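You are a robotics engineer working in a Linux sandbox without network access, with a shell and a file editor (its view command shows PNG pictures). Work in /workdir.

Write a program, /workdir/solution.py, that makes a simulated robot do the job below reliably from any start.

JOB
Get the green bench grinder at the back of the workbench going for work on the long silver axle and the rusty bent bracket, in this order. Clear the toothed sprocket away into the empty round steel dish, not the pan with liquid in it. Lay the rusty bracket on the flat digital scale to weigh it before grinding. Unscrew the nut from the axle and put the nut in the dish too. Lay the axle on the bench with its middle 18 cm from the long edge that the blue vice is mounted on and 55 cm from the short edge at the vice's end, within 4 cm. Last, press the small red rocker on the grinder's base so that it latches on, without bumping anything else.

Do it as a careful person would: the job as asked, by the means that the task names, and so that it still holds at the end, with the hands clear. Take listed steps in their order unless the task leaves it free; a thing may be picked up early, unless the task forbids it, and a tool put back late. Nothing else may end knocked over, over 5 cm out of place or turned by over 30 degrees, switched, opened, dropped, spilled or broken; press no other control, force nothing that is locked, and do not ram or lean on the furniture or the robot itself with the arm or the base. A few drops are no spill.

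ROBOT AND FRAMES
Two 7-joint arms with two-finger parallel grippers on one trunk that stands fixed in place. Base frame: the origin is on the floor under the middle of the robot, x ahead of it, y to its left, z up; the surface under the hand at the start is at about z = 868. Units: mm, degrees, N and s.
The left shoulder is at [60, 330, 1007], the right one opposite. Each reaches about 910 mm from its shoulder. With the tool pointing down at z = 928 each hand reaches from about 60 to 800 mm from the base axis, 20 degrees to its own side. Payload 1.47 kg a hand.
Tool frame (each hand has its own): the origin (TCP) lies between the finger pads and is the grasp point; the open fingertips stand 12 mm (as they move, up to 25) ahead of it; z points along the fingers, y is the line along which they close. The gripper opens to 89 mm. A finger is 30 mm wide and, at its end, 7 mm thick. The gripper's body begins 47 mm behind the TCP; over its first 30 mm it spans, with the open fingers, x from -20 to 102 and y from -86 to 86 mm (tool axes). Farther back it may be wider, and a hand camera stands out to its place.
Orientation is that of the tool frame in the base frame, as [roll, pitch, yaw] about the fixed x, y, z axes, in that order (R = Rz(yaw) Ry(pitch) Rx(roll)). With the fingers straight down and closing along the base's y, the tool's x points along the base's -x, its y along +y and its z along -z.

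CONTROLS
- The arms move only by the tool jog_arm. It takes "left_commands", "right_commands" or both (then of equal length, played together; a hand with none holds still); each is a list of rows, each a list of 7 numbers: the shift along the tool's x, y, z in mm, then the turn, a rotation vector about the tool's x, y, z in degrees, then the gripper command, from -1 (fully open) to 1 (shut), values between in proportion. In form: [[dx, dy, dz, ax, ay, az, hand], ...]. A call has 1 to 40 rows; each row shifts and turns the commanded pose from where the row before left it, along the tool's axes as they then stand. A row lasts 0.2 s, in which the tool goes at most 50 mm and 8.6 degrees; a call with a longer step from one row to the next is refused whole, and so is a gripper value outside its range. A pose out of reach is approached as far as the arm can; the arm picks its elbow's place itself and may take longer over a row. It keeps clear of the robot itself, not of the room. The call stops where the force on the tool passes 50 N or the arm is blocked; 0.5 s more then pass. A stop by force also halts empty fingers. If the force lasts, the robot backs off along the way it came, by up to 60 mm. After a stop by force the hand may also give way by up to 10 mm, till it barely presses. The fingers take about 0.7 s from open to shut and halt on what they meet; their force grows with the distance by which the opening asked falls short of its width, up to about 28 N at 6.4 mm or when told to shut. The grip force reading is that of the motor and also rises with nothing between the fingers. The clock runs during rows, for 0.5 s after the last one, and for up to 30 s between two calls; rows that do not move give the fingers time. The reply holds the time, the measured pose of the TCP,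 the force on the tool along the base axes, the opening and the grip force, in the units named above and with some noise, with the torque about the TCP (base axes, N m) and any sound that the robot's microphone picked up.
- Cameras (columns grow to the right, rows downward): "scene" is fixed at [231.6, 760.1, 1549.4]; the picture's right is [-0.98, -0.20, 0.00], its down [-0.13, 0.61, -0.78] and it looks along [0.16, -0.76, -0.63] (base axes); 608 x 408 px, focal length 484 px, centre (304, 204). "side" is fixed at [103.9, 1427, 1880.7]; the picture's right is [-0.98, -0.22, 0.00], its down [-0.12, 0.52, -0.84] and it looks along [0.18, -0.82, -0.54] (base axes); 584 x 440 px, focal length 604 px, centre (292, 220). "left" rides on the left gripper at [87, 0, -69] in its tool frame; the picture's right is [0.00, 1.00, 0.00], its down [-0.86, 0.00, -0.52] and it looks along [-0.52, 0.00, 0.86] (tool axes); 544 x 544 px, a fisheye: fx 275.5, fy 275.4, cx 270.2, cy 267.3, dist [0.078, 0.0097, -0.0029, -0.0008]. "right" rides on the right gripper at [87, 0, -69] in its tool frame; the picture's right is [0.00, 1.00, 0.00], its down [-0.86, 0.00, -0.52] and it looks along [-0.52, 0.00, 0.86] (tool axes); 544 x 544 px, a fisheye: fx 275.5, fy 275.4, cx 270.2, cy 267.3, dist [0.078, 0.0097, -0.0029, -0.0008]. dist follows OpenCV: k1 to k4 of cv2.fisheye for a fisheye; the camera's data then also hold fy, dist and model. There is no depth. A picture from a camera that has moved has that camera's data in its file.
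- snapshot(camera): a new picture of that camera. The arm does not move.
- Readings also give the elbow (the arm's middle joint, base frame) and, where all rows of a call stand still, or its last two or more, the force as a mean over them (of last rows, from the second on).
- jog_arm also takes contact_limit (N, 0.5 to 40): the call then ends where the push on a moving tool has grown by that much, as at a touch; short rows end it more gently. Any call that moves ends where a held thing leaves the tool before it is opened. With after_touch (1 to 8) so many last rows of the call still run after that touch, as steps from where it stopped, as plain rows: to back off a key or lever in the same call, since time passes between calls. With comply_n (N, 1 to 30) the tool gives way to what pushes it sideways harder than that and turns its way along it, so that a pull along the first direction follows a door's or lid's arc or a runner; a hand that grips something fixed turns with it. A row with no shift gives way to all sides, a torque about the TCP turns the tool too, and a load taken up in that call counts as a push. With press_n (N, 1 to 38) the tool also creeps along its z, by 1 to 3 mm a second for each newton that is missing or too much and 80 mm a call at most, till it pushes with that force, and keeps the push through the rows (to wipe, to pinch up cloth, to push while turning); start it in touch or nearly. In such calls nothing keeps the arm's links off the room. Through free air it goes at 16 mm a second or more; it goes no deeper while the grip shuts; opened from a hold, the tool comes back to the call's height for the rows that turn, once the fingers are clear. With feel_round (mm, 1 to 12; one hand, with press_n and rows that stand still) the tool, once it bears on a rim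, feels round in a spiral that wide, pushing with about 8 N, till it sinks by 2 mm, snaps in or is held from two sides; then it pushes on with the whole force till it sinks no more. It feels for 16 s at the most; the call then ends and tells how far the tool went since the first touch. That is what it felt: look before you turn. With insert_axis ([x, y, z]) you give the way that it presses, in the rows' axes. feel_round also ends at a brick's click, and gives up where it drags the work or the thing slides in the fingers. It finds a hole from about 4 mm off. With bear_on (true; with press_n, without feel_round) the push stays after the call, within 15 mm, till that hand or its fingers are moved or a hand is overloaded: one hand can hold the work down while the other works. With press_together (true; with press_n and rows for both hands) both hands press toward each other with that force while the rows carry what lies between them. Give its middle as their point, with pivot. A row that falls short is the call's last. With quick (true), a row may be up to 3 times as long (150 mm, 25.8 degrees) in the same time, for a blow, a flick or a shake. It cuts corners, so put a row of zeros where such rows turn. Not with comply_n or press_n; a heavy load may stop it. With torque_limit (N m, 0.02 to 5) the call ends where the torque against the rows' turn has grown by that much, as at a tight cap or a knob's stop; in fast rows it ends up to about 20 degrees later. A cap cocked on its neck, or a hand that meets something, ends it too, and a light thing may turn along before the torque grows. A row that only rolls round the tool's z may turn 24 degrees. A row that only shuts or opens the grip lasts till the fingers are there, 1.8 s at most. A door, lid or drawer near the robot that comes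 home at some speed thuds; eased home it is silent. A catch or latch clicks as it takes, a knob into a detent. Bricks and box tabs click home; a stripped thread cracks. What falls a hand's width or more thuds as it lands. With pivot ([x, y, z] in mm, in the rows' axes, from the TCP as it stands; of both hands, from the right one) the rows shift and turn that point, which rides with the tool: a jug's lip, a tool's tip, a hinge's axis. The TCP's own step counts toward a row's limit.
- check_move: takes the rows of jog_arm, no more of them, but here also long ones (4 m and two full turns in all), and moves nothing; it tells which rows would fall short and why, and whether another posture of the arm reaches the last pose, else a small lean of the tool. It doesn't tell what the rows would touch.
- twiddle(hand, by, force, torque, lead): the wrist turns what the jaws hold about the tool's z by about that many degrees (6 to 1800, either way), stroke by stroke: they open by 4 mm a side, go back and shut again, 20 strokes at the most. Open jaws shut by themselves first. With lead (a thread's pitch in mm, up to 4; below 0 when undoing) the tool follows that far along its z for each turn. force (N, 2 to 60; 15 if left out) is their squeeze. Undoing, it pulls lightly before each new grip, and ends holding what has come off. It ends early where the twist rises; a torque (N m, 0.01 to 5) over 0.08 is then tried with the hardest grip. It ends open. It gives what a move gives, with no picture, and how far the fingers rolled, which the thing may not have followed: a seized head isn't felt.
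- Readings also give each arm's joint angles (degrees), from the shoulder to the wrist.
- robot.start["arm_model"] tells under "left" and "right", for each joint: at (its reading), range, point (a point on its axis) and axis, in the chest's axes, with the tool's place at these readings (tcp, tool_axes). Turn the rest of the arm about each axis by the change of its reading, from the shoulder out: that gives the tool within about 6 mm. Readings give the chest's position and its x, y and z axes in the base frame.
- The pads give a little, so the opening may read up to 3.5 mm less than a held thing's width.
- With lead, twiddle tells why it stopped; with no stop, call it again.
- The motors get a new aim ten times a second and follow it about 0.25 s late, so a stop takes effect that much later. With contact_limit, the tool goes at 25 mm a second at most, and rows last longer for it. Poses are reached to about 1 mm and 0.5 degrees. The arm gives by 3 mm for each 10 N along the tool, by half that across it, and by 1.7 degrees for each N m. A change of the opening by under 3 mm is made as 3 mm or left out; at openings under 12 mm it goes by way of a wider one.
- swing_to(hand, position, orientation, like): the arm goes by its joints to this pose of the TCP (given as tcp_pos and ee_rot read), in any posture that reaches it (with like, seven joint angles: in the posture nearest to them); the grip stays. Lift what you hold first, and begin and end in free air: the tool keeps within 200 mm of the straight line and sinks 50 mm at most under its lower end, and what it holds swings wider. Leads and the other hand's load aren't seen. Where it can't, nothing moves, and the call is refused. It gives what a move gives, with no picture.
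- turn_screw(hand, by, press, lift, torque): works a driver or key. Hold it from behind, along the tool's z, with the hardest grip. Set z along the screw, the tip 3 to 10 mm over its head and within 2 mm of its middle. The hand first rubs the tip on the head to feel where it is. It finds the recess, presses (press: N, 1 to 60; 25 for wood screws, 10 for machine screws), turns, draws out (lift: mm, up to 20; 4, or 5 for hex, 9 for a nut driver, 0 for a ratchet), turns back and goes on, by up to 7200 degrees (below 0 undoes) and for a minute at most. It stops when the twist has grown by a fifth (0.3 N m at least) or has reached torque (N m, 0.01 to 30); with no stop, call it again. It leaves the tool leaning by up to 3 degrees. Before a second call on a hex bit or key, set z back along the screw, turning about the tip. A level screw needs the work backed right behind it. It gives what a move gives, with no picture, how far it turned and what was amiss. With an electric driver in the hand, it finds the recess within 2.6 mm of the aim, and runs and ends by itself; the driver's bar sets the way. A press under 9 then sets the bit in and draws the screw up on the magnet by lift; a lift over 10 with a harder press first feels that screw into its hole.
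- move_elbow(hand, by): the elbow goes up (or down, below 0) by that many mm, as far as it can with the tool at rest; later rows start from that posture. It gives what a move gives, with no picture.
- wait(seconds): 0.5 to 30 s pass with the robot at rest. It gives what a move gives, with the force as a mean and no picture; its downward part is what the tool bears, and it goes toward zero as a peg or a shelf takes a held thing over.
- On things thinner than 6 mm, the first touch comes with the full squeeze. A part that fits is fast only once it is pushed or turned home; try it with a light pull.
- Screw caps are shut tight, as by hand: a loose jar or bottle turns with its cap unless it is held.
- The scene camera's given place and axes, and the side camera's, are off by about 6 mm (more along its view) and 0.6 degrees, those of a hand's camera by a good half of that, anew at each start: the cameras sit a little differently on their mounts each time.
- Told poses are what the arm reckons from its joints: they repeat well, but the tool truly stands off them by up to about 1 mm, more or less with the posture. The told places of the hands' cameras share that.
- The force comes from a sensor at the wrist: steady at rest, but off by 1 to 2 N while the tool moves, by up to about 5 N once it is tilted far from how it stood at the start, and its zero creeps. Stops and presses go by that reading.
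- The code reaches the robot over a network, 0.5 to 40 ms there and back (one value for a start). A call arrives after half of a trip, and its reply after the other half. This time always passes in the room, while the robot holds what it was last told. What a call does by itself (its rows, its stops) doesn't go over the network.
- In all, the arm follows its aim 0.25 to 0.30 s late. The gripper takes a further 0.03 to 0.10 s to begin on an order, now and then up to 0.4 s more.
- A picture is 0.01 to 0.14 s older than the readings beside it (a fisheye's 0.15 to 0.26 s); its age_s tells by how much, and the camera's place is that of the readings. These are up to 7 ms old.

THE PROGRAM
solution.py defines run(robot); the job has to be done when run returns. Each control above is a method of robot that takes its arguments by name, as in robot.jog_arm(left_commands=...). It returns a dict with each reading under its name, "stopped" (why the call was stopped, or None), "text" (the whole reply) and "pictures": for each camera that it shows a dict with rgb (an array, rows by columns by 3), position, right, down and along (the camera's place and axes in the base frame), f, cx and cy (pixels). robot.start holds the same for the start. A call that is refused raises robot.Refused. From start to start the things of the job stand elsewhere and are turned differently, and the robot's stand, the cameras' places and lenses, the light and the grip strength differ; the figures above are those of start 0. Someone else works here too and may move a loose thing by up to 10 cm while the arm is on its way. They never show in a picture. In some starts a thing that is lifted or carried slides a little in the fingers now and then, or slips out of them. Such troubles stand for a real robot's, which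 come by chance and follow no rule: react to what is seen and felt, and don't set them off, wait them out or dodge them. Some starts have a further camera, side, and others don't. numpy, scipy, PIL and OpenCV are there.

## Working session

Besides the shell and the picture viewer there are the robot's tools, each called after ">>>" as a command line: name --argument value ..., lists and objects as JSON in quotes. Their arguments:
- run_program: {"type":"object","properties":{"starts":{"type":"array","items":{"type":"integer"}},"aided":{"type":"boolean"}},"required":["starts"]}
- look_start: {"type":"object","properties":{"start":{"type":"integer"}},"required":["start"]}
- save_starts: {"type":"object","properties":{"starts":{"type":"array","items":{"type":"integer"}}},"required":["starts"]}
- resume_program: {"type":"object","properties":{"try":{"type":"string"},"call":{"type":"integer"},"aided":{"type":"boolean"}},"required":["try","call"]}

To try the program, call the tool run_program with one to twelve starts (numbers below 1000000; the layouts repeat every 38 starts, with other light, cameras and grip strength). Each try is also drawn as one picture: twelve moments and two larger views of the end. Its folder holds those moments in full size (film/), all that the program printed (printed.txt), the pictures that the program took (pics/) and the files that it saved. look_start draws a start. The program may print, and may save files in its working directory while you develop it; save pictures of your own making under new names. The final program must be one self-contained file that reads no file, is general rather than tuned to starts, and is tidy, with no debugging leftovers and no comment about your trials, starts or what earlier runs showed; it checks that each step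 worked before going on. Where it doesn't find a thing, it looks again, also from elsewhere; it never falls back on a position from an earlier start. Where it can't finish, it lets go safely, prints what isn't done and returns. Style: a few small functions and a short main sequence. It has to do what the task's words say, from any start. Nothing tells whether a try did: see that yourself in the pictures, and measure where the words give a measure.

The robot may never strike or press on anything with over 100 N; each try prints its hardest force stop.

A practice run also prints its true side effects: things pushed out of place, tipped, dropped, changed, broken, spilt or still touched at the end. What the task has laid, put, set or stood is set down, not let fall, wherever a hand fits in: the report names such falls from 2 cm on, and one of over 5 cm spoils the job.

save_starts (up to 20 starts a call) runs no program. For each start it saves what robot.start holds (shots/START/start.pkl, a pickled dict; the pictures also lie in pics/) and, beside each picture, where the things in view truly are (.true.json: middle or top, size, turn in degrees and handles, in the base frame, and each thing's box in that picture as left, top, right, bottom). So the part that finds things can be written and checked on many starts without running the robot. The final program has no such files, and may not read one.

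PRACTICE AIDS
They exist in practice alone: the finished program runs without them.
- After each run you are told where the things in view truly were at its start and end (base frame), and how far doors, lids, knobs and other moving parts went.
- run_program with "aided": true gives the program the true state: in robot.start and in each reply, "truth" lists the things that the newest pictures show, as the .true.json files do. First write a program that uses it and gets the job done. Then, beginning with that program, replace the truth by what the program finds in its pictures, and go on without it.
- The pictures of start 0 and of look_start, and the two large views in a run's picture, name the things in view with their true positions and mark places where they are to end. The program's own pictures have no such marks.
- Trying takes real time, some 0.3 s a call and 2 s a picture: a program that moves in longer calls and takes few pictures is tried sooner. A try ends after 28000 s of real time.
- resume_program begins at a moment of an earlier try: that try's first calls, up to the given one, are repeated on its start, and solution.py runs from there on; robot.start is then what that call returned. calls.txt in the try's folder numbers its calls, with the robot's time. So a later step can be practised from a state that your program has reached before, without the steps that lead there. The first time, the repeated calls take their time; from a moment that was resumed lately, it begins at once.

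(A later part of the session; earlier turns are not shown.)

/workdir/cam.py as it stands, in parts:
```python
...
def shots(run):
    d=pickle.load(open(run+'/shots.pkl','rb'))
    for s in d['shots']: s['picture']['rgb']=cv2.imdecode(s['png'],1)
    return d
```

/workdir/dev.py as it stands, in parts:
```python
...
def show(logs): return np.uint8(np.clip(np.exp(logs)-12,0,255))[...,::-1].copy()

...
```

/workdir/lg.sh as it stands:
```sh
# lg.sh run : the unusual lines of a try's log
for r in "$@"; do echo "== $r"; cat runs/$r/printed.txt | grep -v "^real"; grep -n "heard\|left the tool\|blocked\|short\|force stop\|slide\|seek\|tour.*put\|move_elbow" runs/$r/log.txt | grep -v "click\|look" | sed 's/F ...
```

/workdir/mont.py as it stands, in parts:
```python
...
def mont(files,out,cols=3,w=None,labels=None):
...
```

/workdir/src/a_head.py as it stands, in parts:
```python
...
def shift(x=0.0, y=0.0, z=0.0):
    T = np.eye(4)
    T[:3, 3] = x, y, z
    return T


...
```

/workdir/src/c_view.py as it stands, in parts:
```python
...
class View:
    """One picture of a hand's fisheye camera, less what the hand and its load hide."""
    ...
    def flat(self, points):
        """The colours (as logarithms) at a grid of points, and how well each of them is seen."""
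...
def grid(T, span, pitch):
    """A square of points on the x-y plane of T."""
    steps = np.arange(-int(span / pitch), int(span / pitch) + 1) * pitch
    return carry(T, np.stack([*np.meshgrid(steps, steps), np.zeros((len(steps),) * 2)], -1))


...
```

>>> run_program --starts '[83,87,88,89,54,55,56,57,90,91]'

```text
start 83: the program ran to its end; ended at 651 s after 198 calls; force stops 0; side effects: none; picture: runs/013_start83/film.png
truly, at the start (base frame, mm): greasy drive sprocket middle [400.0, 231.0, 873.0], turned 174.0 degrees; steel parts dish middle [427.0, -20.0, 889.0], turned 73.0 degrees; rusty exhaust hanger middle [610.0, -152.0, 885.0], turned -48.0 degrees; kitchen scale pan top [598.0, 170.0, 886.0], turned -90.0 degrees; front wheel axle middle [280.0, 159.0, 878.0], turned 0.0 degrees; workbench top [600.0, 547.0, 868.0], turned -90.0 degrees; bench grinder switch middle [694.0, -120.0, 896.0], turned to -7.0 degrees (shut -7.0, open 7.0); vice jaw middle [250.0, -170.0, 938.0], slid to 0.0 (shut 0.0, open 80.0); kitchen scale tare button middle [494.0, 115.0, 887.0], slid to -0.0 (shut 0.0, open 2.0); axle nut middle [280.0, 67.0, 878.0], turned 0.0 degrees; vice screw bar middle [175.0, -170.0, 914.0], turned to 0.0 degrees (shut 0.0, open 200.0); kitchen scale middle [580.0, 170.0, 877.0], turned -90.0 degrees; bench grinder wheels middle [770.0, -120.0, 993.0], turned to 0.0 degrees (shut 0.0, open 180.0)
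truly, at the end (base frame, mm): greasy drive sprocket middle [439.0, -28.0, 887.0], turned 135.0 degrees; steel parts dish middle [427.0, -20.0, 889.0], turned 73.0 degrees; rusty exhaust hanger middle [599.0, 171.0, 903.0], turned 39.0 degrees; kitchen scale pan top [598.0, 170.0, 886.0], turned -90.0 degrees; front wheel axle middle [424.0, 211.0, 876.0], turned 180.0 degrees; workbench top [600.0, 547.0, 868.0], turned -90.0 degrees; bench grinder switch middle [694.0, -120.0, 896.0], turned to 7.0 degrees (shut -7.0, open 7.0); red sorting tray middle [470.0, -570.0, 978.0], turned -90.0 degrees; yellow sorting tray middle [470.0, -705.0, 978.0], turned -86.0 degrees; vice jaw middle [250.0, -170.0, 938.0], slid to 0.0 (shut 0.0, open 80.0); degreaser spray bottle trigger middle [670.0, -529.0, 1140.0], turned to -0.0 degrees (shut 0.0, open 20.0); vice screw bar middle [175.0, -170.0, 914.0], turned to 0.0 degrees (shut 0.0, open 200.0)
truly, parts that move: bench grinder switch turns from -7 (shut) to 7 (open) degrees: -7 at the start, -7 to 7 on the way, 7 at the end; vice jaw slides from 0 (shut) to 80 (open) mm: 0 at the start, 0 to 0 on the way, 0 at the end; kitchen scale tare button slides from 0 (shut) to 2 (open) mm: -0 at the start, -0 to -0 on the way, -0 at the end; vice screw bar turns from 0 (shut) to 200 (open) degrees: 0 at the start, 0 to 0 on the way, 0 at the end; bench grinder wheels turns from 0 (shut) to 180 (open) degrees: 0 at the start, 0 to 10175 on the way, 10175 at the end; degreaser spray bottle trigger turns from 0 (shut) to 20 (open) degrees: -0 at the start, -0 to -0 on the way, -0 at the end
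real time 1170 cpu 85

start 87: the program ran to its end; ended at 612 s after 183 calls; force stops 0; side effects: none; picture: runs/013_start87/film.png
truly, at the start (base frame, mm): greasy drive sprocket middle [378.0, 375.0, 873.0], turned -58.0 degrees; steel parts dish middle [401.0, -19.0, 889.0], turned 6.0 degrees; rusty exhaust hanger middle [449.0, -225.0, 885.0], turned 117.0 degrees; kitchen scale pan top [598.0, 170.0, 886.0], turned -90.0 degrees; front wheel axle middle [280.0, 159.0, 878.0], turned 0.0 degrees; workbench top [600.0, 547.0, 868.0], turned -90.0 degrees; bench grinder switch middle [694.0, -120.0, 896.0], turned to -7.0 degrees (shut -7.0, open 7.0); axle nut middle [280.0, 67.0, 878.0], turned 0.0 degrees; kitchen scale tare button middle [494.0, 115.0, 887.0], slid to -0.0 (shut 0.0, open 2.0); vice jaw middle [250.0, -170.0, 938.0], slid to 0.0 (shut 0.0, open 80.0); kitchen scale middle [580.0, 170.0, 877.0], turned -90.0 degrees; vice screw bar middle [175.0, -170.0, 914.0], turned to 0.0 degrees (shut 0.0, open 200.0); round engine cover middle [572.0, 414.0, 877.0], turned -70.0 degrees; bench grinder wheels middle [770.0, -120.0, 993.0], turned to 0.0 degrees (shut 0.0, open 180.0)
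truly, at the end (base frame, mm): greasy drive sprocket middle [414.0, -26.0, 887.0], turned -117.0 degrees; steel parts dish middle [401.0, -19.0, 889.0], turned 6.0 degrees; rusty exhaust hanger middle [598.0, 172.0, 903.0], turned -100.0 degrees; kitchen scale pan top [598.0, 170.0, 886.0], turned -90.0 degrees; front wheel axle middle [423.0, 210.0, 876.0], turned -180.0 degrees; workbench top [600.0, 547.0, 868.0], turned -90.0 degrees; bench grinder switch middle [694.0, -120.0, 896.0], turned to 7.0 degrees (shut -7.0, open 7.0); red sorting tray middle [470.0, -570.0, 978.0], turned -90.0 degrees; yellow sorting tray middle [470.0, -705.0, 978.0], turned -86.0 degrees; vice jaw middle [250.0, -170.0, 938.0], slid to 0.0 (shut 0.0, open 80.0); degreaser spray bottle trigger middle [670.0, -529.0, 1140.0], turned to -0.0 degrees (shut 0.0, open 20.0); vice screw bar middle [175.0, -170.0, 914.0], turned to 0.0 degrees (shut 0.0, open 200.0)
truly, parts that move: bench grinder switch turns from -7 (shut) to 7 (open) degrees: -7 at the start, -7 to 7 on the way, 7 at the end; kitchen scale tare button slides from 0 (shut) to 2 (open) mm: -0 at the start, -0 to -0 on the way, -0 at the end; vice jaw slides from 0 (shut) to 80 (open) mm: 0 at the start, 0 to 0 on the way, 0 at the end; vice screw bar turns from 0 (shut) to 200 (open) degrees: 0 at the start, 0 to 0 on the way, 0 at the end; bench grinder wheels turns from 0 (shut) to 180 (open) degrees: 0 at the start, 0 to 10826.9 on the way, 10826.9 at the end; degreaser spray bottle trigger turns from 0 (shut) to 20 (open) degrees: -0 at the start, -0 to -0 on the way, -0 at the end
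real time 1049 cpu 77

start 88: the program ran to its end; ended at 606 s after 180 calls; force stops 0; side effects: none; picture: runs/013_start88/film.png
truly, at the start (base frame, mm): greasy drive sprocket middle [524.0, 243.0, 873.0], turned 126.0 degrees; steel parts dish middle [530.0, -50.0, 889.0], turned -90.0 degrees; rusty exhaust hanger middle [671.0, -204.0, 885.0], turned -46.0 degrees; kitchen scale pan top [748.0, 120.0, 886.0], turned -90.0 degrees; front wheel axle middle [430.0, 109.0, 878.0], turned 0.0 degrees; workbench top [750.0, 497.0, 868.0], turned -90.0 degrees; bench grinder switch middle [844.0, -170.0, 896.0], turned to -7.0 degrees (shut -7.0, open 7.0); vice jaw middle [400.0, -220.0, 938.0], slid to 0.0 (shut 0.0, open 80.0); vice screw bar middle [325.0, -220.0, 914.0], turned to 0.0 degrees (shut 0.0, open 200.0); axle nut middle [430.0, 17.0, 878.0], turned 0.0 degrees; kitchen scale tare button middle [644.0, 65.0, 887.0], slid to -0.0 (shut 0.0, open 2.0)
truly, at the end (base frame, mm): greasy drive sprocket middle [541.0, -58.0, 887.0], turned 88.0 degrees; steel parts dish middle [530.0, -50.0, 889.0], turned -90.0 degrees; rusty exhaust hanger middle [748.0, 120.0, 903.0], turned -60.0 degrees; kitchen scale pan top [748.0, 120.0, 886.0], turned -90.0 degrees; front wheel axle middle [571.0, 161.0, 876.0], turned 180.0 degrees; workbench top [750.0, 497.0, 868.0], turned -90.0 degrees; bench grinder switch middle [844.0, -170.0, 896.0], turned to 7.0 degrees (shut -7.0, open 7.0); vice screw bar middle [325.0, -220.0, 914.0], turned to 0.0 degrees (shut 0.0, open 200.0); vice jaw middle [400.0, -220.0, 938.0], slid to 0.0 (shut 0.0, open 80.0)
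truly, parts that move: bench grinder switch turns from -7 (shut) to 7 (open) degrees: -7 at the start, -7 to 7 on the way, 7 at the end; vice jaw slides from 0 (shut) to 80 (open) mm: 0 at the start, 0 to 0 on the way, 0 at the end; vice screw bar turns from 0 (shut) to 200 (open) degrees: 0 at the start, 0 to 0 on the way, 0 at the end; kitchen scale tare button slides from 0 (shut) to 2 (open) mm: -0 at the start, -0 to -0 on the way, -0 at the end; bench grinder wheels turns from 0 (shut) to 180 (open) degrees: 0 at the start, 0 to 9668 on the way, 9668 at the end; degreaser spray bottle trigger turns from 0 (shut) to 20 (open) degrees: -0 at the start, -0 to -0 on the way, -0 at the end
real time 1091 cpu 71

start 89: the program ran to its end; ended at 581 s after 178 calls; force stops 0; side effects: none; picture: runs/013_start89/film.png
truly, at the start (base frame, mm): greasy drive sprocket middle [376.0, 318.0, 873.0], turned -175.0 degrees; steel parts dish middle [380.0, 50.0, 889.0], turned -90.0 degrees; rusty exhaust hanger middle [594.0, -152.0, 885.0], turned 102.0 degrees; kitchen scale pan top [598.0, 220.0, 886.0], turned -90.0 degrees; front wheel axle middle [280.0, 209.0, 878.0], turned 0.0 degrees; workbench top [600.0, 597.0, 868.0], turned -90.0 degrees; bench grinder switch middle [694.0, -70.0, 896.0], turned to -7.0 degrees (shut -7.0, open 7.0); vice jaw middle [250.0, -120.0, 938.0], slid to 0.0 (shut 0.0, open 80.0); kitchen scale tare button middle [494.0, 165.0, 887.0], slid to -0.0 (shut 0.0, open 2.0); axle nut middle [280.0, 117.0, 878.0], turned 0.0 degrees; vice screw bar middle [175.0, -120.0, 914.0], turned to 0.0 degrees (shut 0.0, open 200.0); kitchen scale middle [580.0, 220.0, 877.0], turned -90.0 degrees; round engine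 cover middle [572.0, 464.0, 877.0], turned -70.0 degrees
truly, at the end (base frame, mm): greasy drive sprocket middle [393.0, 40.0, 887.0], turned 140.0 degrees; steel parts dish middle [380.0, 50.0, 889.0], turned -90.0 degrees; rusty exhaust hanger middle [600.0, 218.0, 903.0], turned -80.0 degrees; kitchen scale pan top [598.0, 220.0, 886.0], turned -90.0 degrees; front wheel axle middle [422.0, 260.0, 876.0], turned -180.0 degrees; workbench top [600.0, 597.0, 868.0], turned -90.0 degrees; bench grinder switch middle [694.0, -70.0, 896.0], turned to 7.0 degrees (shut -7.0, open 7.0); red sorting tray middle [470.0, -520.0, 978.0], turned -90.0 degrees; yellow sorting tray middle [470.0, -655.0, 978.0], turned -86.0 degrees
truly, parts that move: bench grinder switch turns from -7 (shut) to 7 (open) degrees: -7 at the start, -7 to 7 on the way, 7 at the end; vice jaw slides from 0 (shut) to 80 (open) mm: 0 at the start, 0 to 0 on the way, 0 at the end; kitchen scale tare button slides from 0 (shut) to 2 (open) mm: -0 at the start, -0 to -0 on the way, -0 at the end; vice screw bar turns from 0 (shut) to 200 (open) degrees: 0 at the start, 0 to 0 on the way, 0 at the end; degreaser spray bottle trigger turns from 0 (shut) to 20 (open) degrees: -0 at the start, -0 to -0 on the way, -0 at the end; bench grinder wheels turns from 0 (shut) to 180 (open) degrees: 0 at the start, 0 to 10247.5 on the way, 10247.5 at the end
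real time 1105 cpu 73

start 54: the program ran to its end; ended at 583 s after 175 calls; force stops 0; side effects: none; picture: runs/013_start54/film.png
truly, at the start (base frame, mm): greasy drive sprocket middle [371.0, 299.0, 873.0], turned -170.0 degrees; steel parts dish middle [380.0, 50.0, 889.0], turned -90.0 degrees; rusty exhaust hanger middle [425.0, -135.0, 885.0], turned -108.0 degrees; kitchen scale pan top [598.0, 220.0, 886.0], turned -90.0 degrees; front wheel axle middle [280.0, 209.0, 878.0], turned 0.0 degrees; workbench top [600.0, 598.0, 868.0], turned -90.0 degrees; bench grinder switch middle [695.0, -70.0, 896.0], turned to -7.0 degrees (shut -7.0, open 7.0); vice jaw middle [250.0, -120.0, 938.0], slid to 0.0 (shut 0.0, open 80.0); vice screw bar middle [175.0, -120.0, 914.0], turned to 0.0 degrees (shut 0.0, open 200.0); axle nut middle [280.0, 117.0, 878.0], turned 0.0 degrees; kitchen scale tare button middle [494.0, 165.0, 887.0], slid to -0.0 (shut 0.0, open 2.0); kitchen scale middle [580.0, 220.0, 877.0], turned -90.0 degrees
truly, at the end (base frame, mm): greasy drive sprocket middle [391.0, 39.0, 887.0], turned 165.0 degrees; steel parts dish middle [380.0, 50.0, 889.0], turned -90.0 degrees; rusty exhaust hanger middle [599.0, 219.0, 903.0], turned -80.0 degrees; kitchen scale pan top [598.0, 220.0, 886.0], turned -90.0 degrees; front wheel axle middle [424.0, 259.0, 876.0], turned 180.0 degrees; workbench top [600.0, 598.0, 868.0], turned -90.0 degrees; bench grinder switch middle [695.0, -70.0, 896.0], turned to 7.0 degrees (shut -7.0, open 7.0); red sorting tray middle [470.0, -520.0, 978.0], turned -90.0 degrees; yellow sorting tray middle [470.0, -655.0, 978.0], turned -86.0 degrees; green sorting tray middle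 [470.0, -790.0, 978.0], turned -82.0 degrees; degreaser spray bottle trigger middle [670.0, -479.0, 1140.0], turned to -0.0 degrees (shut 0.0, open 20.0)
truly, parts that move: bench grinder switch turns from -7 (shut) to 7 (open) degrees: -7 at the start, -7 to 7 on the way, 7 at the end; vice jaw slides from 0 (shut) to 80 (open) mm: 0 at the start, 0 to 0 on the way, 0 at the end; vice screw bar turns from 0 (shut) to 200 (open) degrees: 0 at the start, 0 to 0 on the way, 0 at the end; kitchen scale tare button slides from 0 (shut) to 2 (open) mm: -0 at the start, -0 to -0 on the way, -0 at the end; degreaser spray bottle trigger turns from 0 (shut) to 20 (open) degrees: -0 at the start, -0 to -0 on the way, -0 at the end; bench grinder wheels turns from 0 (shut) to 180 (open) degrees: 0 at the start, 0 to 10790.7 on the way, 10790.7 at the end
real time 1086 cpu 77

start 55: the program ran to its end; ended at 610 s after 181 calls; force stops 0; side effects: none; picture: runs/013_start55/film.png
truly, at the start (base frame, mm): greasy drive sprocket middle [328.0, 375.0, 873.0], turned 74.0 degrees; steel parts dish middle [479.0, -197.0, 889.0], turned 180.0 degrees; rusty exhaust hanger middle [614.0, -81.0, 885.0], turned -72.0 degrees; kitchen scale pan top [598.0, 170.0, 886.0], turned -90.0 degrees; front wheel axle middle [280.0, 159.0, 878.0], turned 0.0 degrees; workbench top [600.0, 548.0, 868.0], turned -90.0 degrees; bench grinder switch middle [695.0, -120.0, 896.0], turned to -7.0 degrees (shut -7.0, open 7.0); vice jaw middle [250.0, -170.0, 938.0], slid to 0.0 (shut 0.0, open 80.0); vice screw bar middle [175.0, -170.0, 914.0], turned to 0.0 degrees (shut 0.0, open 200.0); axle nut middle [280.0, 67.0, 878.0], turned 0.0 degrees; kitchen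 scale tare button middle [494.0, 115.0, 887.0], slid to -0.0 (shut 0.0, open 2.0); kitchen scale middle [580.0, 170.0, 877.0], turned -90.0 degrees; bench grinder wheels middle [770.0, -120.0, 993.0], turned to 0.0 degrees (shut 0.0, open 180.0)
truly, at the end (base frame, mm): greasy drive sprocket middle [474.0, -186.0, 887.0], turned 17.0 degrees; steel parts dish middle [479.0, -197.0, 889.0], turned 180.0 degrees; rusty exhaust hanger middle [597.0, 171.0, 903.0], turned -60.0 degrees; kitchen scale pan top [598.0, 170.0, 886.0], turned -90.0 degrees; front wheel axle middle [420.0, 209.0, 876.0], turned -180.0 degrees; workbench top [600.0, 548.0, 868.0], turned -90.0 degrees; bench grinder switch middle [695.0, -120.0, 896.0], turned to 7.0 degrees (shut -7.0, open 7.0); red sorting tray middle [470.0, -570.0, 978.0], turned -90.0 degrees; yellow sorting tray middle [470.0, -705.0, 978.0], turned -86.0 degrees; vice jaw middle [250.0, -170.0, 938.0], slid to 0.0 (shut 0.0, open 80.0); vice screw bar middle [175.0, -170.0, 914.0], turned to 0.0 degrees (shut 0.0, open 200.0)
truly, parts that move: bench grinder switch turns from -7 (shut) to 7 (open) degrees: -7 at the start, -7 to 7 on the way, 7 at the end; vice jaw slides from 0 (shut) to 80 (open) mm: 0 at the start, 0 to 0 on the way, 0 at the end; vice screw bar turns from 0 (shut) to 200 (open) degrees: 0 at the start, 0 to 0 on the way, 0 at the end; kitchen scale tare button slides from 0 (shut) to 2 (open) mm: -0 at the start, -0 to -0 on the way, -0 at the end; bench grinder wheels turns from 0 (shut) to 180 (open) degrees: 0 at the start, 0 to 11623.5 on the way, 11623.5 at the end; degreaser spray bottle trigger turns from 0 (shut) to 20 (open) degrees: -0 at the start, -0 to -0 on the way, -0 at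 the end
real time 1078 cpu 69

start 56: the program ran to its end; ended at 607 s after 180 calls; force stops 0; side effects: none; picture: runs/013_start56/film.png
truly, at the start (base frame, mm): greasy drive sprocket middle [562.0, 301.0, 873.0], turned -114.0 degrees; steel parts dish middle [546.0, -63.0, 889.0], turned 0.0 degrees; rusty exhaust hanger middle [663.0, -243.0, 885.0], turned -171.0 degrees; kitchen scale pan top [748.0, 120.0, 886.0], turned -90.0 degrees; front wheel axle middle [430.0, 109.0, 878.0], turned 0.0 degrees; workbench top [750.0, 497.0, 868.0], turned -90.0 degrees; bench grinder switch middle [844.0, -170.0, 896.0], turned to -7.0 degrees (shut -7.0, open 7.0); vice jaw middle [400.0, -220.0, 938.0], slid to 0.0 (shut 0.0, open 80.0); vice screw bar middle [325.0, -220.0, 914.0], turned to 0.0 degrees (shut 0.0, open 200.0); axle nut middle [430.0, 17.0, 878.0], turned 0.0 degrees; kitchen scale tare button middle [644.0, 65.0, 887.0], slid to -0.0 (shut 0.0, open 2.0)
truly, at the end (base frame, mm): greasy drive sprocket middle [558.0, -75.0, 887.0], turned -142.0 degrees; steel parts dish middle [546.0, -63.0, 889.0], turned 0.0 degrees; rusty exhaust hanger middle [747.0, 120.0, 903.0], turned 120.0 degrees; kitchen scale pan top [748.0, 120.0, 886.0], turned -90.0 degrees; front wheel axle middle [571.0, 160.0, 876.0], turned -179.0 degrees; workbench top [750.0, 497.0, 868.0], turned -90.0 degrees; bench grinder switch middle [844.0, -170.0, 896.0], turned to 7.0 degrees (shut -7.0, open 7.0); vice screw bar middle [325.0, -220.0, 914.0], turned to 0.0 degrees (shut 0.0, open 200.0); vice jaw middle [400.0, -220.0, 938.0], slid to 0.0 (shut 0.0, open 80.0)
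truly, parts that move: bench grinder switch turns from -7 (shut) to 7 (open) degrees: -7 at the start, -7 to 7 on the way, 7 at the end; vice jaw slides from 0 (shut) to 80 (open) mm: 0 at the start, 0 to 0 on the way, 0 at the end; vice screw bar turns from 0 (shut) to 200 (open) degrees: 0 at the start, 0 to 0 on the way, 0 at the end; kitchen scale tare button slides from 0 (shut) to 2 (open) mm: -0 at the start, -0 to -0 on the way, -0 at the end; bench grinder wheels turns from 0 (shut) to 180 (open) degrees: 0 at the start, 0 to 9450.8 on the way, 9450.8 at the end; degreaser spray bottle trigger turns from 0 (shut) to 20 (open) degrees: -0 at the start, -0 to -0 on the way, -0 at the end
real time 1063 cpu 73

start 57: the program ran to its end; ended at 636 s after 186 calls; force stops 0; side effects: none; picture: runs/013_start57/film.png
truly, at the start (base frame, mm): greasy drive sprocket middle [524.0, 294.0, 873.0], turned 167.0 degrees; steel parts dish middle [530.0, -50.0, 889.0], turned -90.0 degrees; rusty exhaust hanger middle [681.0, -134.0, 885.0], turned 142.0 degrees; kitchen scale pan top [748.0, 120.0, 886.0], turned -90.0 degrees; front wheel axle middle [430.0, 109.0, 878.0], turned 0.0 degrees; workbench top [750.0, 497.0, 868.0], turned -90.0 degrees; bench grinder switch middle [844.0, -170.0, 896.0], turned to -7.0 degrees (shut -7.0, open 7.0); vice jaw middle [400.0, -220.0, 938.0], slid to 0.0 (shut 0.0, open 80.0); vice screw bar middle [325.0, -220.0, 914.0], turned to 0.0 degrees (shut 0.0, open 200.0); axle nut middle [430.0, 17.0, 878.0], turned 0.0 degrees; kitchen scale tare button middle [644.0, 65.0, 887.0], slid to -0.0 (shut 0.0, open 2.0)
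truly, at the end (base frame, mm): greasy drive sprocket middle [543.0, -58.0, 887.0], turned 141.0 degrees; steel parts dish middle [530.0, -50.0, 889.0], turned -90.0 degrees; rusty exhaust hanger middle [747.0, 120.0, 903.0], turned 120.0 degrees; kitchen scale pan top [748.0, 120.0, 886.0], turned -90.0 degrees; front wheel axle middle [572.0, 159.0, 876.0], turned -180.0 degrees; workbench top [750.0, 497.0, 868.0], turned -90.0 degrees; bench grinder switch middle [844.0, -170.0, 896.0], turned to 7.0 degrees (shut -7.0, open 7.0); vice screw bar middle [325.0, -220.0, 914.0], turned to 0.0 degrees (shut 0.0, open 200.0); vice jaw middle [400.0, -220.0, 938.0], slid to 0.0 (shut 0.0, open 80.0)
truly, parts that move: bench grinder switch turns from -7 (shut) to 7 (open) degrees: -7 at the start, -7 to 7 on the way, 7 at the end; vice jaw slides from 0 (shut) to 80 (open) mm: 0 at the start, 0 to 0 on the way, 0 at the end; vice screw bar turns from 0 (shut) to 200 (open) degrees: 0 at the start, 0 to 0 on the way, 0 at the end; kitchen scale tare button slides from 0 (shut) to 2 (open) mm: -0 at the start, -0 to -0 on the way, -0 at the end; bench grinder wheels turns from 0 (shut) to 180 (open) degrees: 0 at the start, 0 to 11768.4 on the way, 11768.4 at the end; degreaser spray bottle trigger turns from 0 (shut) to 20 (open) degrees: -0 at the start, -0 to -0 on the way, -0 at the end
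real time 1091 cpu 77

start 90: the program ran to its end; ended at 631 s after 184 calls; force stops 0; side effects: none; picture: runs/013_start90/film.png
truly, at the start (base frame, mm): greasy drive sprocket middle [352.0, 232.0, 873.0], turned -69.0 degrees; steel parts dish middle [483.0, -44.0, 889.0], turned 41.0 degrees; rusty exhaust hanger middle [613.0, -229.0, 885.0], turned -140.0 degrees; kitchen scale pan top [598.0, 220.0, 886.0], turned -90.0 degrees; front wheel axle middle [280.0, 209.0, 878.0], turned 0.0 degrees; workbench top [600.0, 597.0, 868.0], turned -90.0 degrees; bench grinder switch middle [694.0, -70.0, 896.0], turned to -7.0 degrees (shut -7.0, open 7.0); vice jaw middle [250.0, -120.0, 938.0], slid to 0.0 (shut 0.0, open 80.0); vice screw bar middle [175.0, -120.0, 914.0], turned to 0.0 degrees (shut 0.0, open 200.0); axle nut middle [280.0, 117.0, 878.0], turned 0.0 degrees; kitchen scale tare button middle [494.0, 165.0, 887.0], slid to -0.0 (shut 0.0, open 2.0); kitchen scale middle [580.0, 220.0, 877.0], turned -90.0 degrees; bench grinder wheels middle [770.0, -70.0, 993.0], turned to 0.0 degrees (shut 0.0, open 180.0)
truly, at the end (base frame, mm): greasy drive sprocket middle [495.0, -54.0, 887.0], turned -92.0 degrees; steel parts dish middle [483.0, -44.0, 889.0], turned 41.0 degrees; rusty exhaust hanger middle [599.0, 222.0, 903.0], turned -60.0 degrees; kitchen scale pan top [598.0, 220.0, 886.0], turned -90.0 degrees; front wheel axle middle [420.0, 260.0, 876.0], turned 180.0 degrees; workbench top [600.0, 597.0, 868.0], turned -90.0 degrees; bench grinder switch middle [694.0, -70.0, 896.0], turned to 7.0 degrees (shut -7.0, open 7.0); red sorting tray middle [470.0, -520.0, 978.0], turned -90.0 degrees; yellow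 sorting tray middle [470.0, -655.0, 978.0], turned -86.0 degrees; degreaser spray bottle trigger middle [670.0, -479.0, 1140.0], turned to -0.0 degrees (shut 0.0, open 20.0)
truly, parts that move: bench grinder switch turns from -7 (shut) to 7 (open) degrees: -7 at the start, -7 to 7 on the way, 7 at the end; vice jaw slides from 0 (shut) to 80 (open) mm: 0 at the start, 0 to 0 on the way, 0 at the end; vice screw bar turns from 0 (shut) to 200 (open) degrees: 0 at the start, 0 to 0 on the way, 0 at the end; kitchen scale tare button slides from 0 (shut) to 2 (open) mm: -0 at the start, -0 to -0 on the way, -0 at the end; bench grinder wheels turns from 0 (shut) to 180 (open) degrees: 0 at the start, 0 to 10645.8 on the way, 10645.8 at the end; degreaser spray bottle trigger turns from 0 (shut) to 20 (open) degrees: -0 at the start, -0 to -0 on the way, -0 at the end
real time 1092 cpu 72

start 91: the program ran to its end; ended at 702 s after 222 calls; force stops 0; side effects: none; picture: runs/013_start91/film.png
truly, at the start (base frame, mm): greasy drive sprocket middle [371.0, 191.0, 873.0], turned 117.0 degrees; steel parts dish middle [530.0, -34.0, 889.0], turned -68.0 degrees; rusty exhaust hanger middle [595.0, -216.0, 885.0], turned 13.0 degrees; kitchen scale pan top [598.0, 170.0, 886.0], turned -90.0 degrees; front wheel axle middle [280.0, 159.0, 878.0], turned 0.0 degrees; workbench top [600.0, 547.0, 868.0], turned -90.0 degrees; bench grinder switch middle [694.0, -120.0, 896.0], turned to -7.0 degrees (shut -7.0, open 7.0); vice jaw middle [250.0, -170.0, 938.0], slid to 0.0 (shut 0.0, open 80.0); vice screw bar middle [175.0, -170.0, 914.0], turned to 0.0 degrees (shut 0.0, open 200.0); axle nut middle [280.0, 67.0, 878.0], turned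 0.0 degrees; kitchen scale tare button middle [494.0, 115.0, 887.0], slid to -0.0 (shut 0.0, open 2.0); kitchen scale middle [580.0, 170.0, 877.0], turned -90.0 degrees; round engine cover middle [572.0, 414.0, 877.0], turned -70.0 degrees; bench grinder wheels middle [770.0, -120.0, 993.0], turned to 0.0 degrees (shut 0.0, open 180.0)
truly, at the end (base frame, mm): greasy drive sprocket middle [542.0, -43.0, 887.0], turned 63.0 degrees; steel parts dish middle [530.0, -34.0, 889.0], turned -68.0 degrees; rusty exhaust hanger middle [598.0, 170.0, 903.0], turned 40.0 degrees; kitchen scale pan top [598.0, 170.0, 886.0], turned -90.0 degrees; front wheel axle middle [421.0, 208.0, 876.0], turned -179.0 degrees; workbench top [600.0, 547.0, 868.0], turned -90.0 degrees; bench grinder switch middle [694.0, -120.0, 896.0], turned to 7.0 degrees (shut -7.0, open 7.0); red sorting tray middle [470.0, -570.0, 978.0], turned -90.0 degrees; yellow sorting tray middle [470.0, -705.0, 978.0], turned -86.0 degrees; vice jaw middle [250.0, -170.0, 938.0], slid to 0.0 (shut 0.0, open 80.0); degreaser spray bottle trigger middle [670.0, -529.0, 1140.0], turned to -0.0 degrees (shut 0.0, open 20.0); vice screw bar middle [175.0, -170.0, 914.0], turned to 0.0 degrees (shut 0.0, open 200.0)
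truly, parts that move: bench grinder switch turns from -7 (shut) to 7 (open) degrees: -7 at the start, -7 to 7 on the way, 7 at the end; vice jaw slides from 0 (shut) to 80 (open) mm: 0 at the start, 0 to 0 on the way, 0 at the end; vice screw bar turns from 0 (shut) to 200 (open) degrees: 0 at the start, 0 to 0 on the way, 0 at the end; kitchen scale tare button slides from 0 (shut) to 2 (open) mm: -0 at the start, -0 to -0 on the way, -0 at the end; bench grinder wheels turns from 0 (shut) to 180 (open) degrees: 0 at the start, 0 to 14049.6 on the way, 14049.6 at the end; degreaser spray bottle trigger turns from 0 (shut) to 20 (open) degrees: -0 at the start, -0 to -0 on the way, -0 at the end
real time 1232 cpu 104
```

```bash
cd /workdir && sh lg.sh 013_start83 013_start87 013_start88 013_start89 013_start54 013_start55 013_start56 013_start57 013_start90 013_start91; sort -n /tmp/memlog.txt | tail -1; grep -h "fit nut" runs/013_*/log.txt | head -40
```

```text
== 013_start83
38:  93.8 l feel/pick/take [401.0, 231.9, 986.2] w 24.8  E 1296 J [0, -23, 13, 136, 6, 66, 4] heard: thud | stopped in row 19 (left hand): the held thing left the tool
66: 134.2 l feel/lower/set_down [439.2, -29.7, 912.5] w 36.8  E 1278 J [16, 14, 28, 109, -8, 57, 9] stopped in row 6 (left hand): the held thing left the tool
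68: 136.7 l grip/set_down/put [439.0, -29.9, 1005.7] w 82.5  E 1286 J [16, 10, 29, 99, -5, 71, 6] heard: thud
== 013_start87
== 013_start88
== 013_start89
== 013_start54
== 013_start55
== 013_start56
== 013_start57
== 013_start90
== 013_start91
38:  95.6 l travel/travel/hover [466.3, 62.8, 998.1] w 5.3  E 1297 J [12, 2, 21, 109, -1, 68, -6] stopped in row 6 (left hand): the held thing left the tool
2198 1786
     fit nut 1.47 sh 1.00 [362.1  80.8 882. ] 144.9
     fit nut 0.99 sh 1.00 [490.8 163.4 886. ] 180.0
     fit nut 1.05 sh 1.00 [491.  165.1 886. ] -170.0
     fit nut 1.46 sh 1.00 [ 498.8 -237.2  882. ] -94.7
     fit nut 0.45 sh 1.00 [ 631.7 -194.7  868. ] -89.8
     fit nut 0.57 sh 1.00 [544.7 -49.3 882. ] -24.7
     fit nut 0.35 sh 1.00 [637.4  42.6 868. ] -34.8
     fit nut 0.56 sh 1.00 [569.6  64.2 868. ] -54.8
     fit nut 1.19 sh 1.00 [505.4 -30.6 882. ] -49.6
     fit nut 0.44 sh 1.00 [551.3  18.2 868. ] -29.6
     fit nut 0.62 sh 0.63 [532.3  11.5 882. ] -69.6
     fit nut 1.49 sh 1.00 [386.3 -18.5 882. ] -40.4
     fit nut 0.36 sh 1.00 [370.3  77.8 868. ] -25.4
     fit nut 0.39 sh 1.00 [398.8 109.  868. ] -10.4
     fit nut 1.64 sh 1.00 [ 3.69e+02 -8.00e-01  8.82e+02] -44.9
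     fit nut 0.45 sh 1.00 [371.   58.2 868. ] -54.9
     fit nut 0.55 sh 1.00 [369.1  57.8 868. ] -69.9
     fit nut 1.61 sh 1.00 [501.1 -25.7 882. ] -70.0
     fit nut 0.56 sh 1.00 [391.4  71.2 868. ] -70.0
     fit nut 0.59 sh 1.00 [571.5  68.  868. ] -65.0
     fit nut 1.45 sh 1.00 [347.4  83.  882. ] 104.6
     fit nut 0.52 sh 0.95 [411.7 114.3 868. ] 74.6
     fit nut 0.53 sh 1.00 [424.2 165.7 868. ] 109.5
     fit nut 1.24 sh 1.00 [458.2 -19.5 882. ] -50.1
     fit nut 0.41 sh 1.00 [589.6 -32.5 868. ] -20.1
     fit nut 1.41 sh 1.00 [499.7 -10.6 882. ] -69.8
     fit nut 1.06 sh 1.00 [490.8 114.7 886. ] -54.9
     fit nut 1.01 sh 1.00 [490.7 114.5 886. ] -114.9
     fit nut 0.60 sh 1.00 [581.6 -46.8 882. ] -64.8
```

View /workdir/runs/013_start91/film.png

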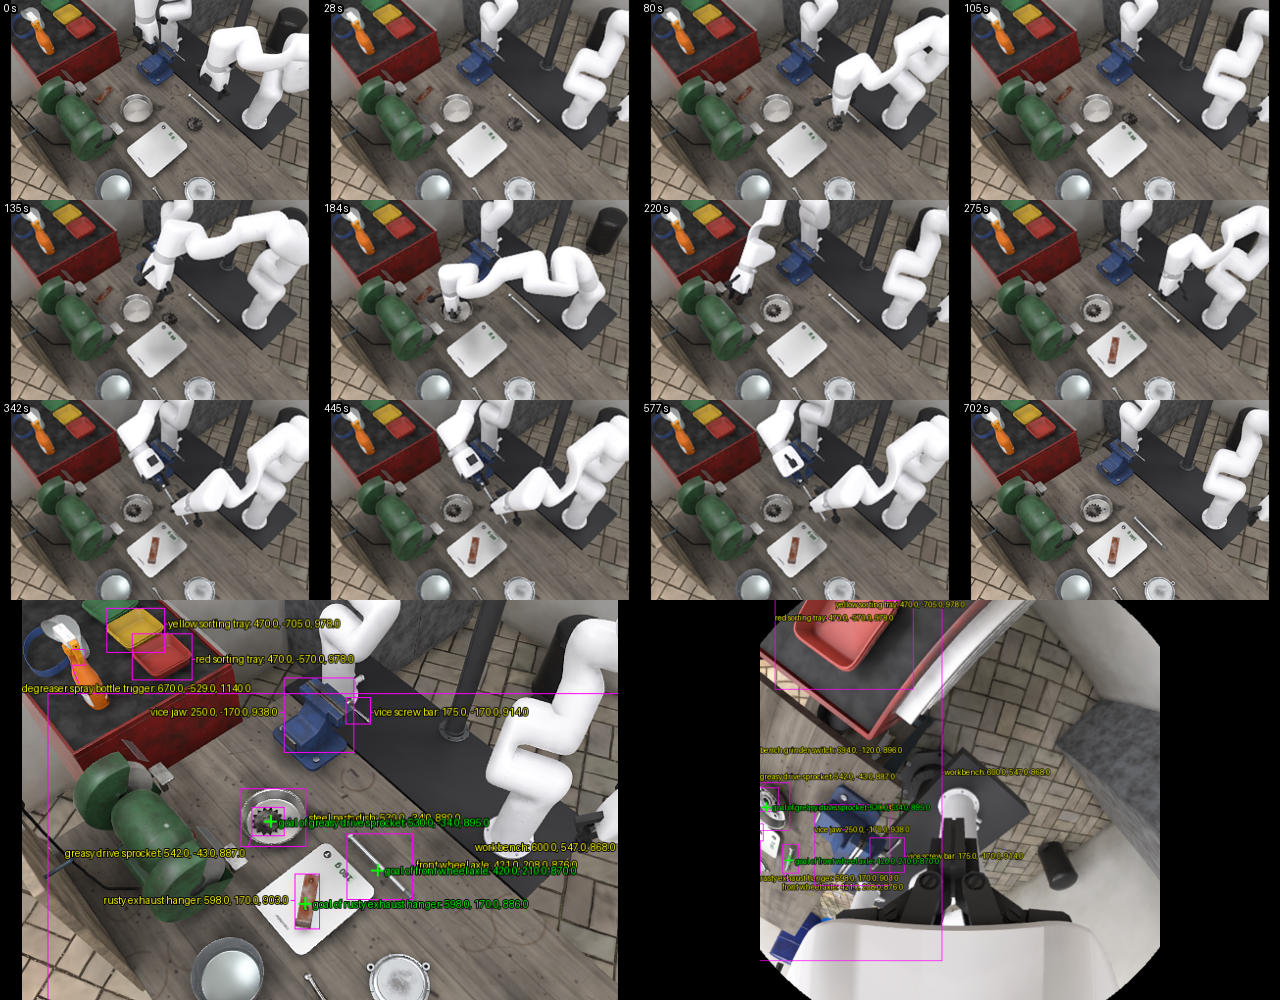

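```bash
cd /workdir && cat > nutview.py <<'EOF'
import sys,glob; from dev import *
ims=[];lab=[]
for run in sorted(glob.glob('runs/'+sys.argv[1]+'/shots.pkl')):
    run=run[:-10]; d=shots(run); H={k:FH(k) for k in('left','right')}
    sh=[s for s in d['shots'] if 'nut' in s['things'] and s['why'][1]=='set_down']
    if not sh: print(run,'none'); continue
    s=sh[0]; h=H[s['side']]; h.w,h.T,h.mount=s['opening'],s['tool'],s['mount']; v=S.View(h,s['picture'])
    g=S.grid(S.shift(*s['things']['dish'][:2,3],888),85,0.7)
    ims.append(show(v.flat(g)[0])); lab.append(run.split('start')[1])
mont(ims,'v/a.png',cols=5,labels=lab)
EOF
python nutview.py '013_*'; for r in runs/01[123]_*/log.txt; do echo -n "${r:5:12} "; grep -m1 -A2 "grip/pick" $r | sed 's/.*\] w \([0-9.]*\) F \(\[[^]]*\]\).*/\1 \2/' | tr '\n' ' '; grep -c "left the tool" $r; done
```

```text
011_start38/ 73.6 [-0.4, -0.4, 0.5] 73.6 [-0.3, -0.3, -1.5] 73.6 [-0.4, -0.6, -1.5] 0
011_start43/ 74.1 [0.6, -0.2, -0.1] 74.1 [0.5, -0.5, -1.7] 74.1 [0.3, -0.2, -1.9] 1
011_start46/ 73.4 [0.0, 0.2, 0.1] 73.4 [-0.2, -0.1, -1.5] 34.9 [-0.3, 0.1, -0.4] 3
011_start67/ 73.7 [0.0, -0.5, -0.3] 73.7 [-0.2, -0.4, -1.7] 73.7 [-0.2, 0.0, -1.8] 0
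012_start105 74.0 [0.4, 0.1, -0.1] 74.0 [0.1, -0.1, -1.6] 74.0 [0.3, -0.4, -1.8] 0
012_start41/ 74.1 [-0.2, -0.2, 0.2] 74.1 [0.1, 0.0, -2.0] 74.1 [0.4, -0.1, -1.8] 1
012_start42/ 73.6 [-0.4, -0.8, 0.1] 73.6 [-0.1, -0.3, -1.9] 73.6 [0.0, -0.1, -1.9] 0
012_start44/ 73.7 [0.3, 0.3, 0.0] 73.7 [0.1, 0.2, -1.7] 73.7 [0.1, 0.1, -1.9] 0
012_start47/ 74.1 [0.1, 0.0, 0.1] 74.1 [0.0, -0.1, -1.4] 74.1 [-0.1, 0.0, -1.8] 0
012_start52/ 74.1 [0.0, -0.1, -0.2] 74.1 [-0.2, 0.1, -1.4] 74.1 [-0.3, -0.1, -1.9] 0
012_start53/ 73.6 [0.4, -0.4, -0.2] 73.6 [-0.2, 0.1, -1.7] 73.6 [0.1, 0.0, -1.9] 0
012_start84/ 73.6 [0.1, 0.2, -0.2] 73.6 [0.4, -0.4, -1.7] 73.6 [0.2, -0.1, -1.8] 1
013_start54/ 73.6 [0.0, 0.5, 0.1] 73.6 [-0.4, 0.1, -1.9] 73.6 [0.2, 0.1, -1.8] 0
013_start55/ 73.9 [0.3, -0.3, 0.3] 73.9 [-0.3, 0.0, -1.7] 73.9 [-0.2, 0.0, -1.3] 0
013_start56/ 74.0 [-0.7, 0.2, 0.6] 74.0 [-0.2, -0.1, -1.8] 74.0 [0.0, -0.2, -1.5] 0
013_start57/ 73.9 [-0.3, 0.2, -0.4] 73.9 [-0.3, 0.0, -2.1] 73.9 [0.0, 0.1, -2.0] 0
013_start83/ 74.1 [-0.4, 0.0, 0.2] 74.1 [-0.2, -0.4, -1.5] 24.8 [-0.4, -0.1, -0.2] 2
013_start87/ 73.4 [-0.1, -0.4, 0.3] 73.4 [-0.1, -0.1, -1.6] 73.4 [0.0, -0.4, -1.7] 0
013_start88/ 73.6 [0.7, 0.0, 0.2] 73.6 [0.3, 0.0, -1.5] 73.6 [-0.1, 0.3, -1.7] 0
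013_start89/ 73.5 [0.3, 0.0, 0.3] 73.5 [-0.2, -0.1, -1.2] 73.5 [0.0, 0.2, -1.6] 0
013_start90/ 73.6 [-0.1, -0.1, 2.7] 73.6 [-0.3, 0.1, -1.9] 73.6 [-0.1, 0.4, -1.8] 0
013_start91/ 73.9 [0.0, 0.4, -0.3] 73.9 [0.4, -0.3, -1.6] 73.9 [0.1, -0.2, -1.8] 1
```

View /workdir/v/a.png

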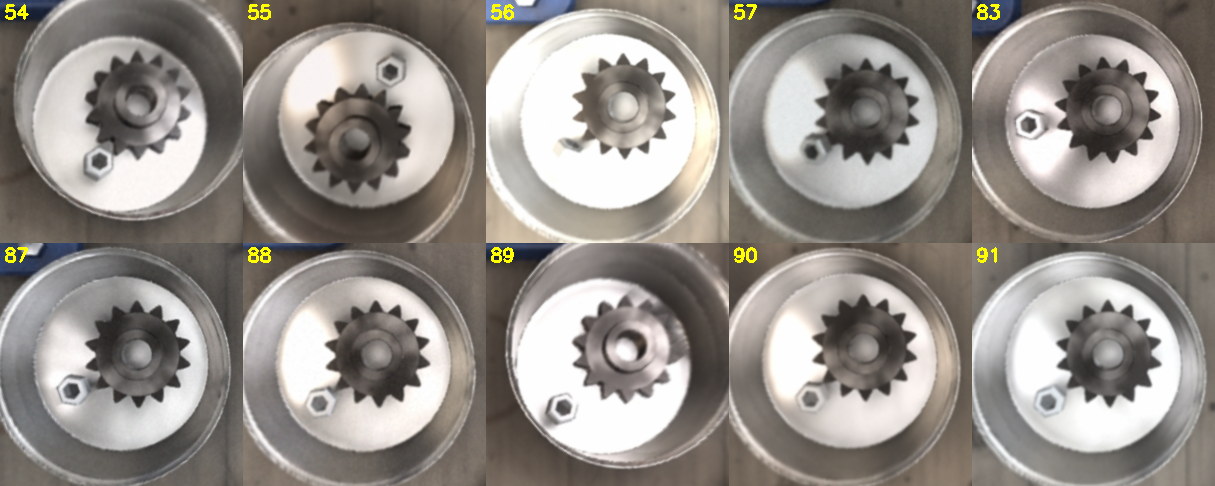

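```bash
cd /workdir && for r in 009_start2 011_start43 011_start46 012_start41 012_start84 013_start83 013_start91; do echo "== $r"; grep -A7 "left the tool" runs/$r/log.txt | grep "left the tool\|fit sprocket\|truth" | sed 's/F \[[^]]*\] E [0-9]* J \[[^]]*\]//; s/stopped in row.*//' | cut -c1-150; done; cat runs/013_start83/printed.txt; sed -n 30,75p runs/013_start83/log.txt | sed 's/E [0-9]* J \[[^]]*\]//' | cut -c1-150
```

```text
== 009_start2
  56.3 l travel/travel/approach [570.6, -33.4, 1006.0] w 0.0 F [0.3, 0.4, 0.2] J [26, 32, 13, 66, -6, 81, 2] 
== 011_start43
  95.5 l travel/travel/approach [390.4, -6.6, 1004.2] w 9.0 F [0.5, -0.4, -0.1] J [7, 0, 38, 111, 0, 69, 4] 
     fit sprocket 1.79 sh 1.00 [395.3   3.4 882. ] -31.8
== 011_start46
 102.9 r feel/pick/take [366.8, 249.6, 992.4] w 34.9 F [-0.3, 0.1, -0.4] J [46, 43, 31, 54, -21, 86, -1] heard: thud | 
     fit sprocket 1.83 sh 1.00 [382.5 244.8 868. ] -4.4
 134.2 r travel/travel/approach [509.3, 18.4, 999.7] w 0.0 F [-0.1, -0.3, 0.2] J [18, 19, 23, 88, -7, 73, 1] 
     fit sprocket 1.78 sh 1.00 [491.1  35.5 868. ] -27.6
 169.0 r travel/travel/approach [544.3, -51.1, 1001.0] w 0.0 F [-0.3, -0.2, 0.5] J [14, 17, 18, 90, -6, 73, 1] heard: thud | 
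     fit sprocket 1.81 sh 1.00 [530.8 -26.7 868. ] -37.6
== 012_start41
 106.8 l feel/lower/set_down [542.2, -57.8, 970.3] w 0.0  
== 012_start84
 108.6 r travel/travel/approach [586.5, -119.0, 1005.3] w 0.0  
     fit sprocket 2.12 sh 1.00 [586.4 -98.9 882. ] -59.7
== 013_start83
  93.8 l feel/pick/take [401.0, 231.9, 986.2] w 24.8  heard: thud | 
     fit sprocket 2.16 sh 1.00 [393.1 230.8 868. ] -4.6
 134.2 l feel/lower/set_down [439.2, -29.7, 912.5] w 36.8  
== 013_start91
  95.6 l travel/travel/hover [466.3, 62.8, 998.1] w 5.3  
     fit sprocket 0.92 sh 1.00 [436.6 106.5 868. ] -8.9
real time 1170 cpu 85
     fit dish 0.88 sh 0.32 [427.4 -18.4 868. ] -0.3
     fit sprocket 2.17 sh 1.00 [401.  230.8 868. ] -6.1
     fit axle 1.32 sh 0.75 [277.7 161.6 868. ] -90.3
  80.9 l travel/travel/hover [401.1, 231.8, 991.1] w 88.8 F [-0.2, -0.5, 0.0] 
  86.3 l feel/pick/take [400.6, 231.7, 880.2] w 88.8 F [-0.5, -0.4, 0.5]  stopped in row 23 (left hand): TOUCH
  87.1 l pick/take/put [400.6, 231.9, 886.2] w 88.8 F [-0.3, -0.4, -0.1] 
  88.6 l grip/pick/take [400.7, 231.7, 886.4] w 74.1 F [-0.4, 0.0, 0.2] 
  89.6 l pick/take/put [400.9, 231.6, 894.3] w 74.1 F [-0.2, -0.4, -1.5] 
  93.8 l feel/pick/take [401.0, 231.9, 986.2] w 24.8 F [-0.4, -0.1, -0.2]  heard: thud | stopped in row 19 (left hand): the held thing left the tool; 
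  95.2 l grip/pick/take [401.1, 231.9, 986.4] w 88.8 F [0.0, -0.2, -0.2] 
  96.0 l pick/take/put [401.0, 230.8, 991.8] w 88.8 F [-0.2, -0.1, -0.1] 
   look 9 left ['update', 'pick', 'take']
     fit scale 1.74 sh 0.47 [580.5 169.  868. ] -0.3
     fit dish 0.92 sh 0.32 [427.4 -18.4 868. ] -0.3
     fit sprocket 2.16 sh 1.00 [393.1 230.8 868. ] -4.6
     fit axle 1.38 sh 0.75 [276.8 161.6 868. ] -90.3
 101.6 l travel/travel/hover [393.4, 230.6, 991.4] w 88.8 F [-0.1, -0.2, -0.1] 
   look 10 left ['update', 'approach', 'take']
     fit scale 1.67 sh 0.46 [580.5 169.  868. ] -0.3
     fit dish 0.89 sh 0.32 [427.4 -18.4 868. ] -0.3
     fit sprocket 2.12 sh 1.00 [393.1 230.3 868. ] -4.6
     fit axle 1.41 sh 0.78 [277.7 160.7 868. ] -90.3
 107.2 l travel/travel/hover [392.6, 230.6, 991.4] w 88.8 F [-0.2, -0.1, -0.1] 
 112.6 l feel/pick/take [392.7, 230.2, 880.3] w 88.8 F [-0.5, -0.5, 1.1]  stopped in row 23 (left hand): TOUCH
 113.4 l pick/take/put [392.9, 230.4, 886.0] w 88.8 F [0.2, -0.1, -0.5] 
 115.0 l grip/pick/take [392.9, 230.4, 886.5] w 73.6 F [0.1, -0.4, 0.0] 
 115.9 l pick/take/put [393.1, 230.6, 894.1] w 73.6 F [0.0, 0.0, -1.7] 
 120.5 l feel/pick/take [393.1, 230.7, 992.2] w 73.6 F [-0.1, -0.1, -1.8] 
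 123.7 l travel/travel/hover [438.1, -28.2, 1006.7] w 73.6 F [-0.1, 0.0, -1.6] 
   look 11 left ['update', 'approach', 'set_down']
     fit scale 1.51 sh 0.66 [580.5 170.  868. ] -0.3
     fit dish 1.77 sh 0.63 [429.1 -20.9 868. ] -0.3
     fit bracket 0.64 sh 0.53 [614.9 -47.2 868. ] -91.4
     fit axle 1.35 sh 0.41 [281.3 167.9 868. ] -87.2
 128.8 l travel/travel/hover [439.4, -29.6, 1006.9] w 73.6 F [0.0, 0.0, -1.4] 
 132.8 l feel/lower/set_down [439.2, -29.4, 923.5] w 73.6 F [0.2, 0.0, -1.6] 
 134.2 l feel/lower/set_down [439.2, -29.7, 912.5] w 36.8 F [-0.7, -1.1, 0.3]  stopped in row 6 (left hand): the held thing left the tool; the command
 135.5 l lower/set_down/put [438.8, -29.0, 1005.4] w 35.1 F [0.1, -0.2, -1.7] 
 136.7 l grip/set_down/put [439.0, -29.9, 1005.7] w 82.5 F [0.3, 0.0, 0.3]  heard: thud
 137.5 l set_down/put [439.0, -29.9, 1005.7] w 82.5 F [0.3, -0.1, 0.2] 
 138.5 l grip/set_down/put [439.1, -29.9, 1005.7] w 88.8 F [0.2, -0.1, 0.3] 
   look 12 left ['update', 'set_down', 'put']
     fit scale 1.54 sh 0.63 [580.5 170.  868. ] -0.3
     fit dish 1.60 sh 1.00 [429.1 -20.9 868. ] -0.3
     fit sprocket 1.94 sh 1.00 [439.8 -28.4 882. ] -44.6
     fit bracket 0.61 sh 0.57 [615.5 -47.2 868. ] -91.4
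```

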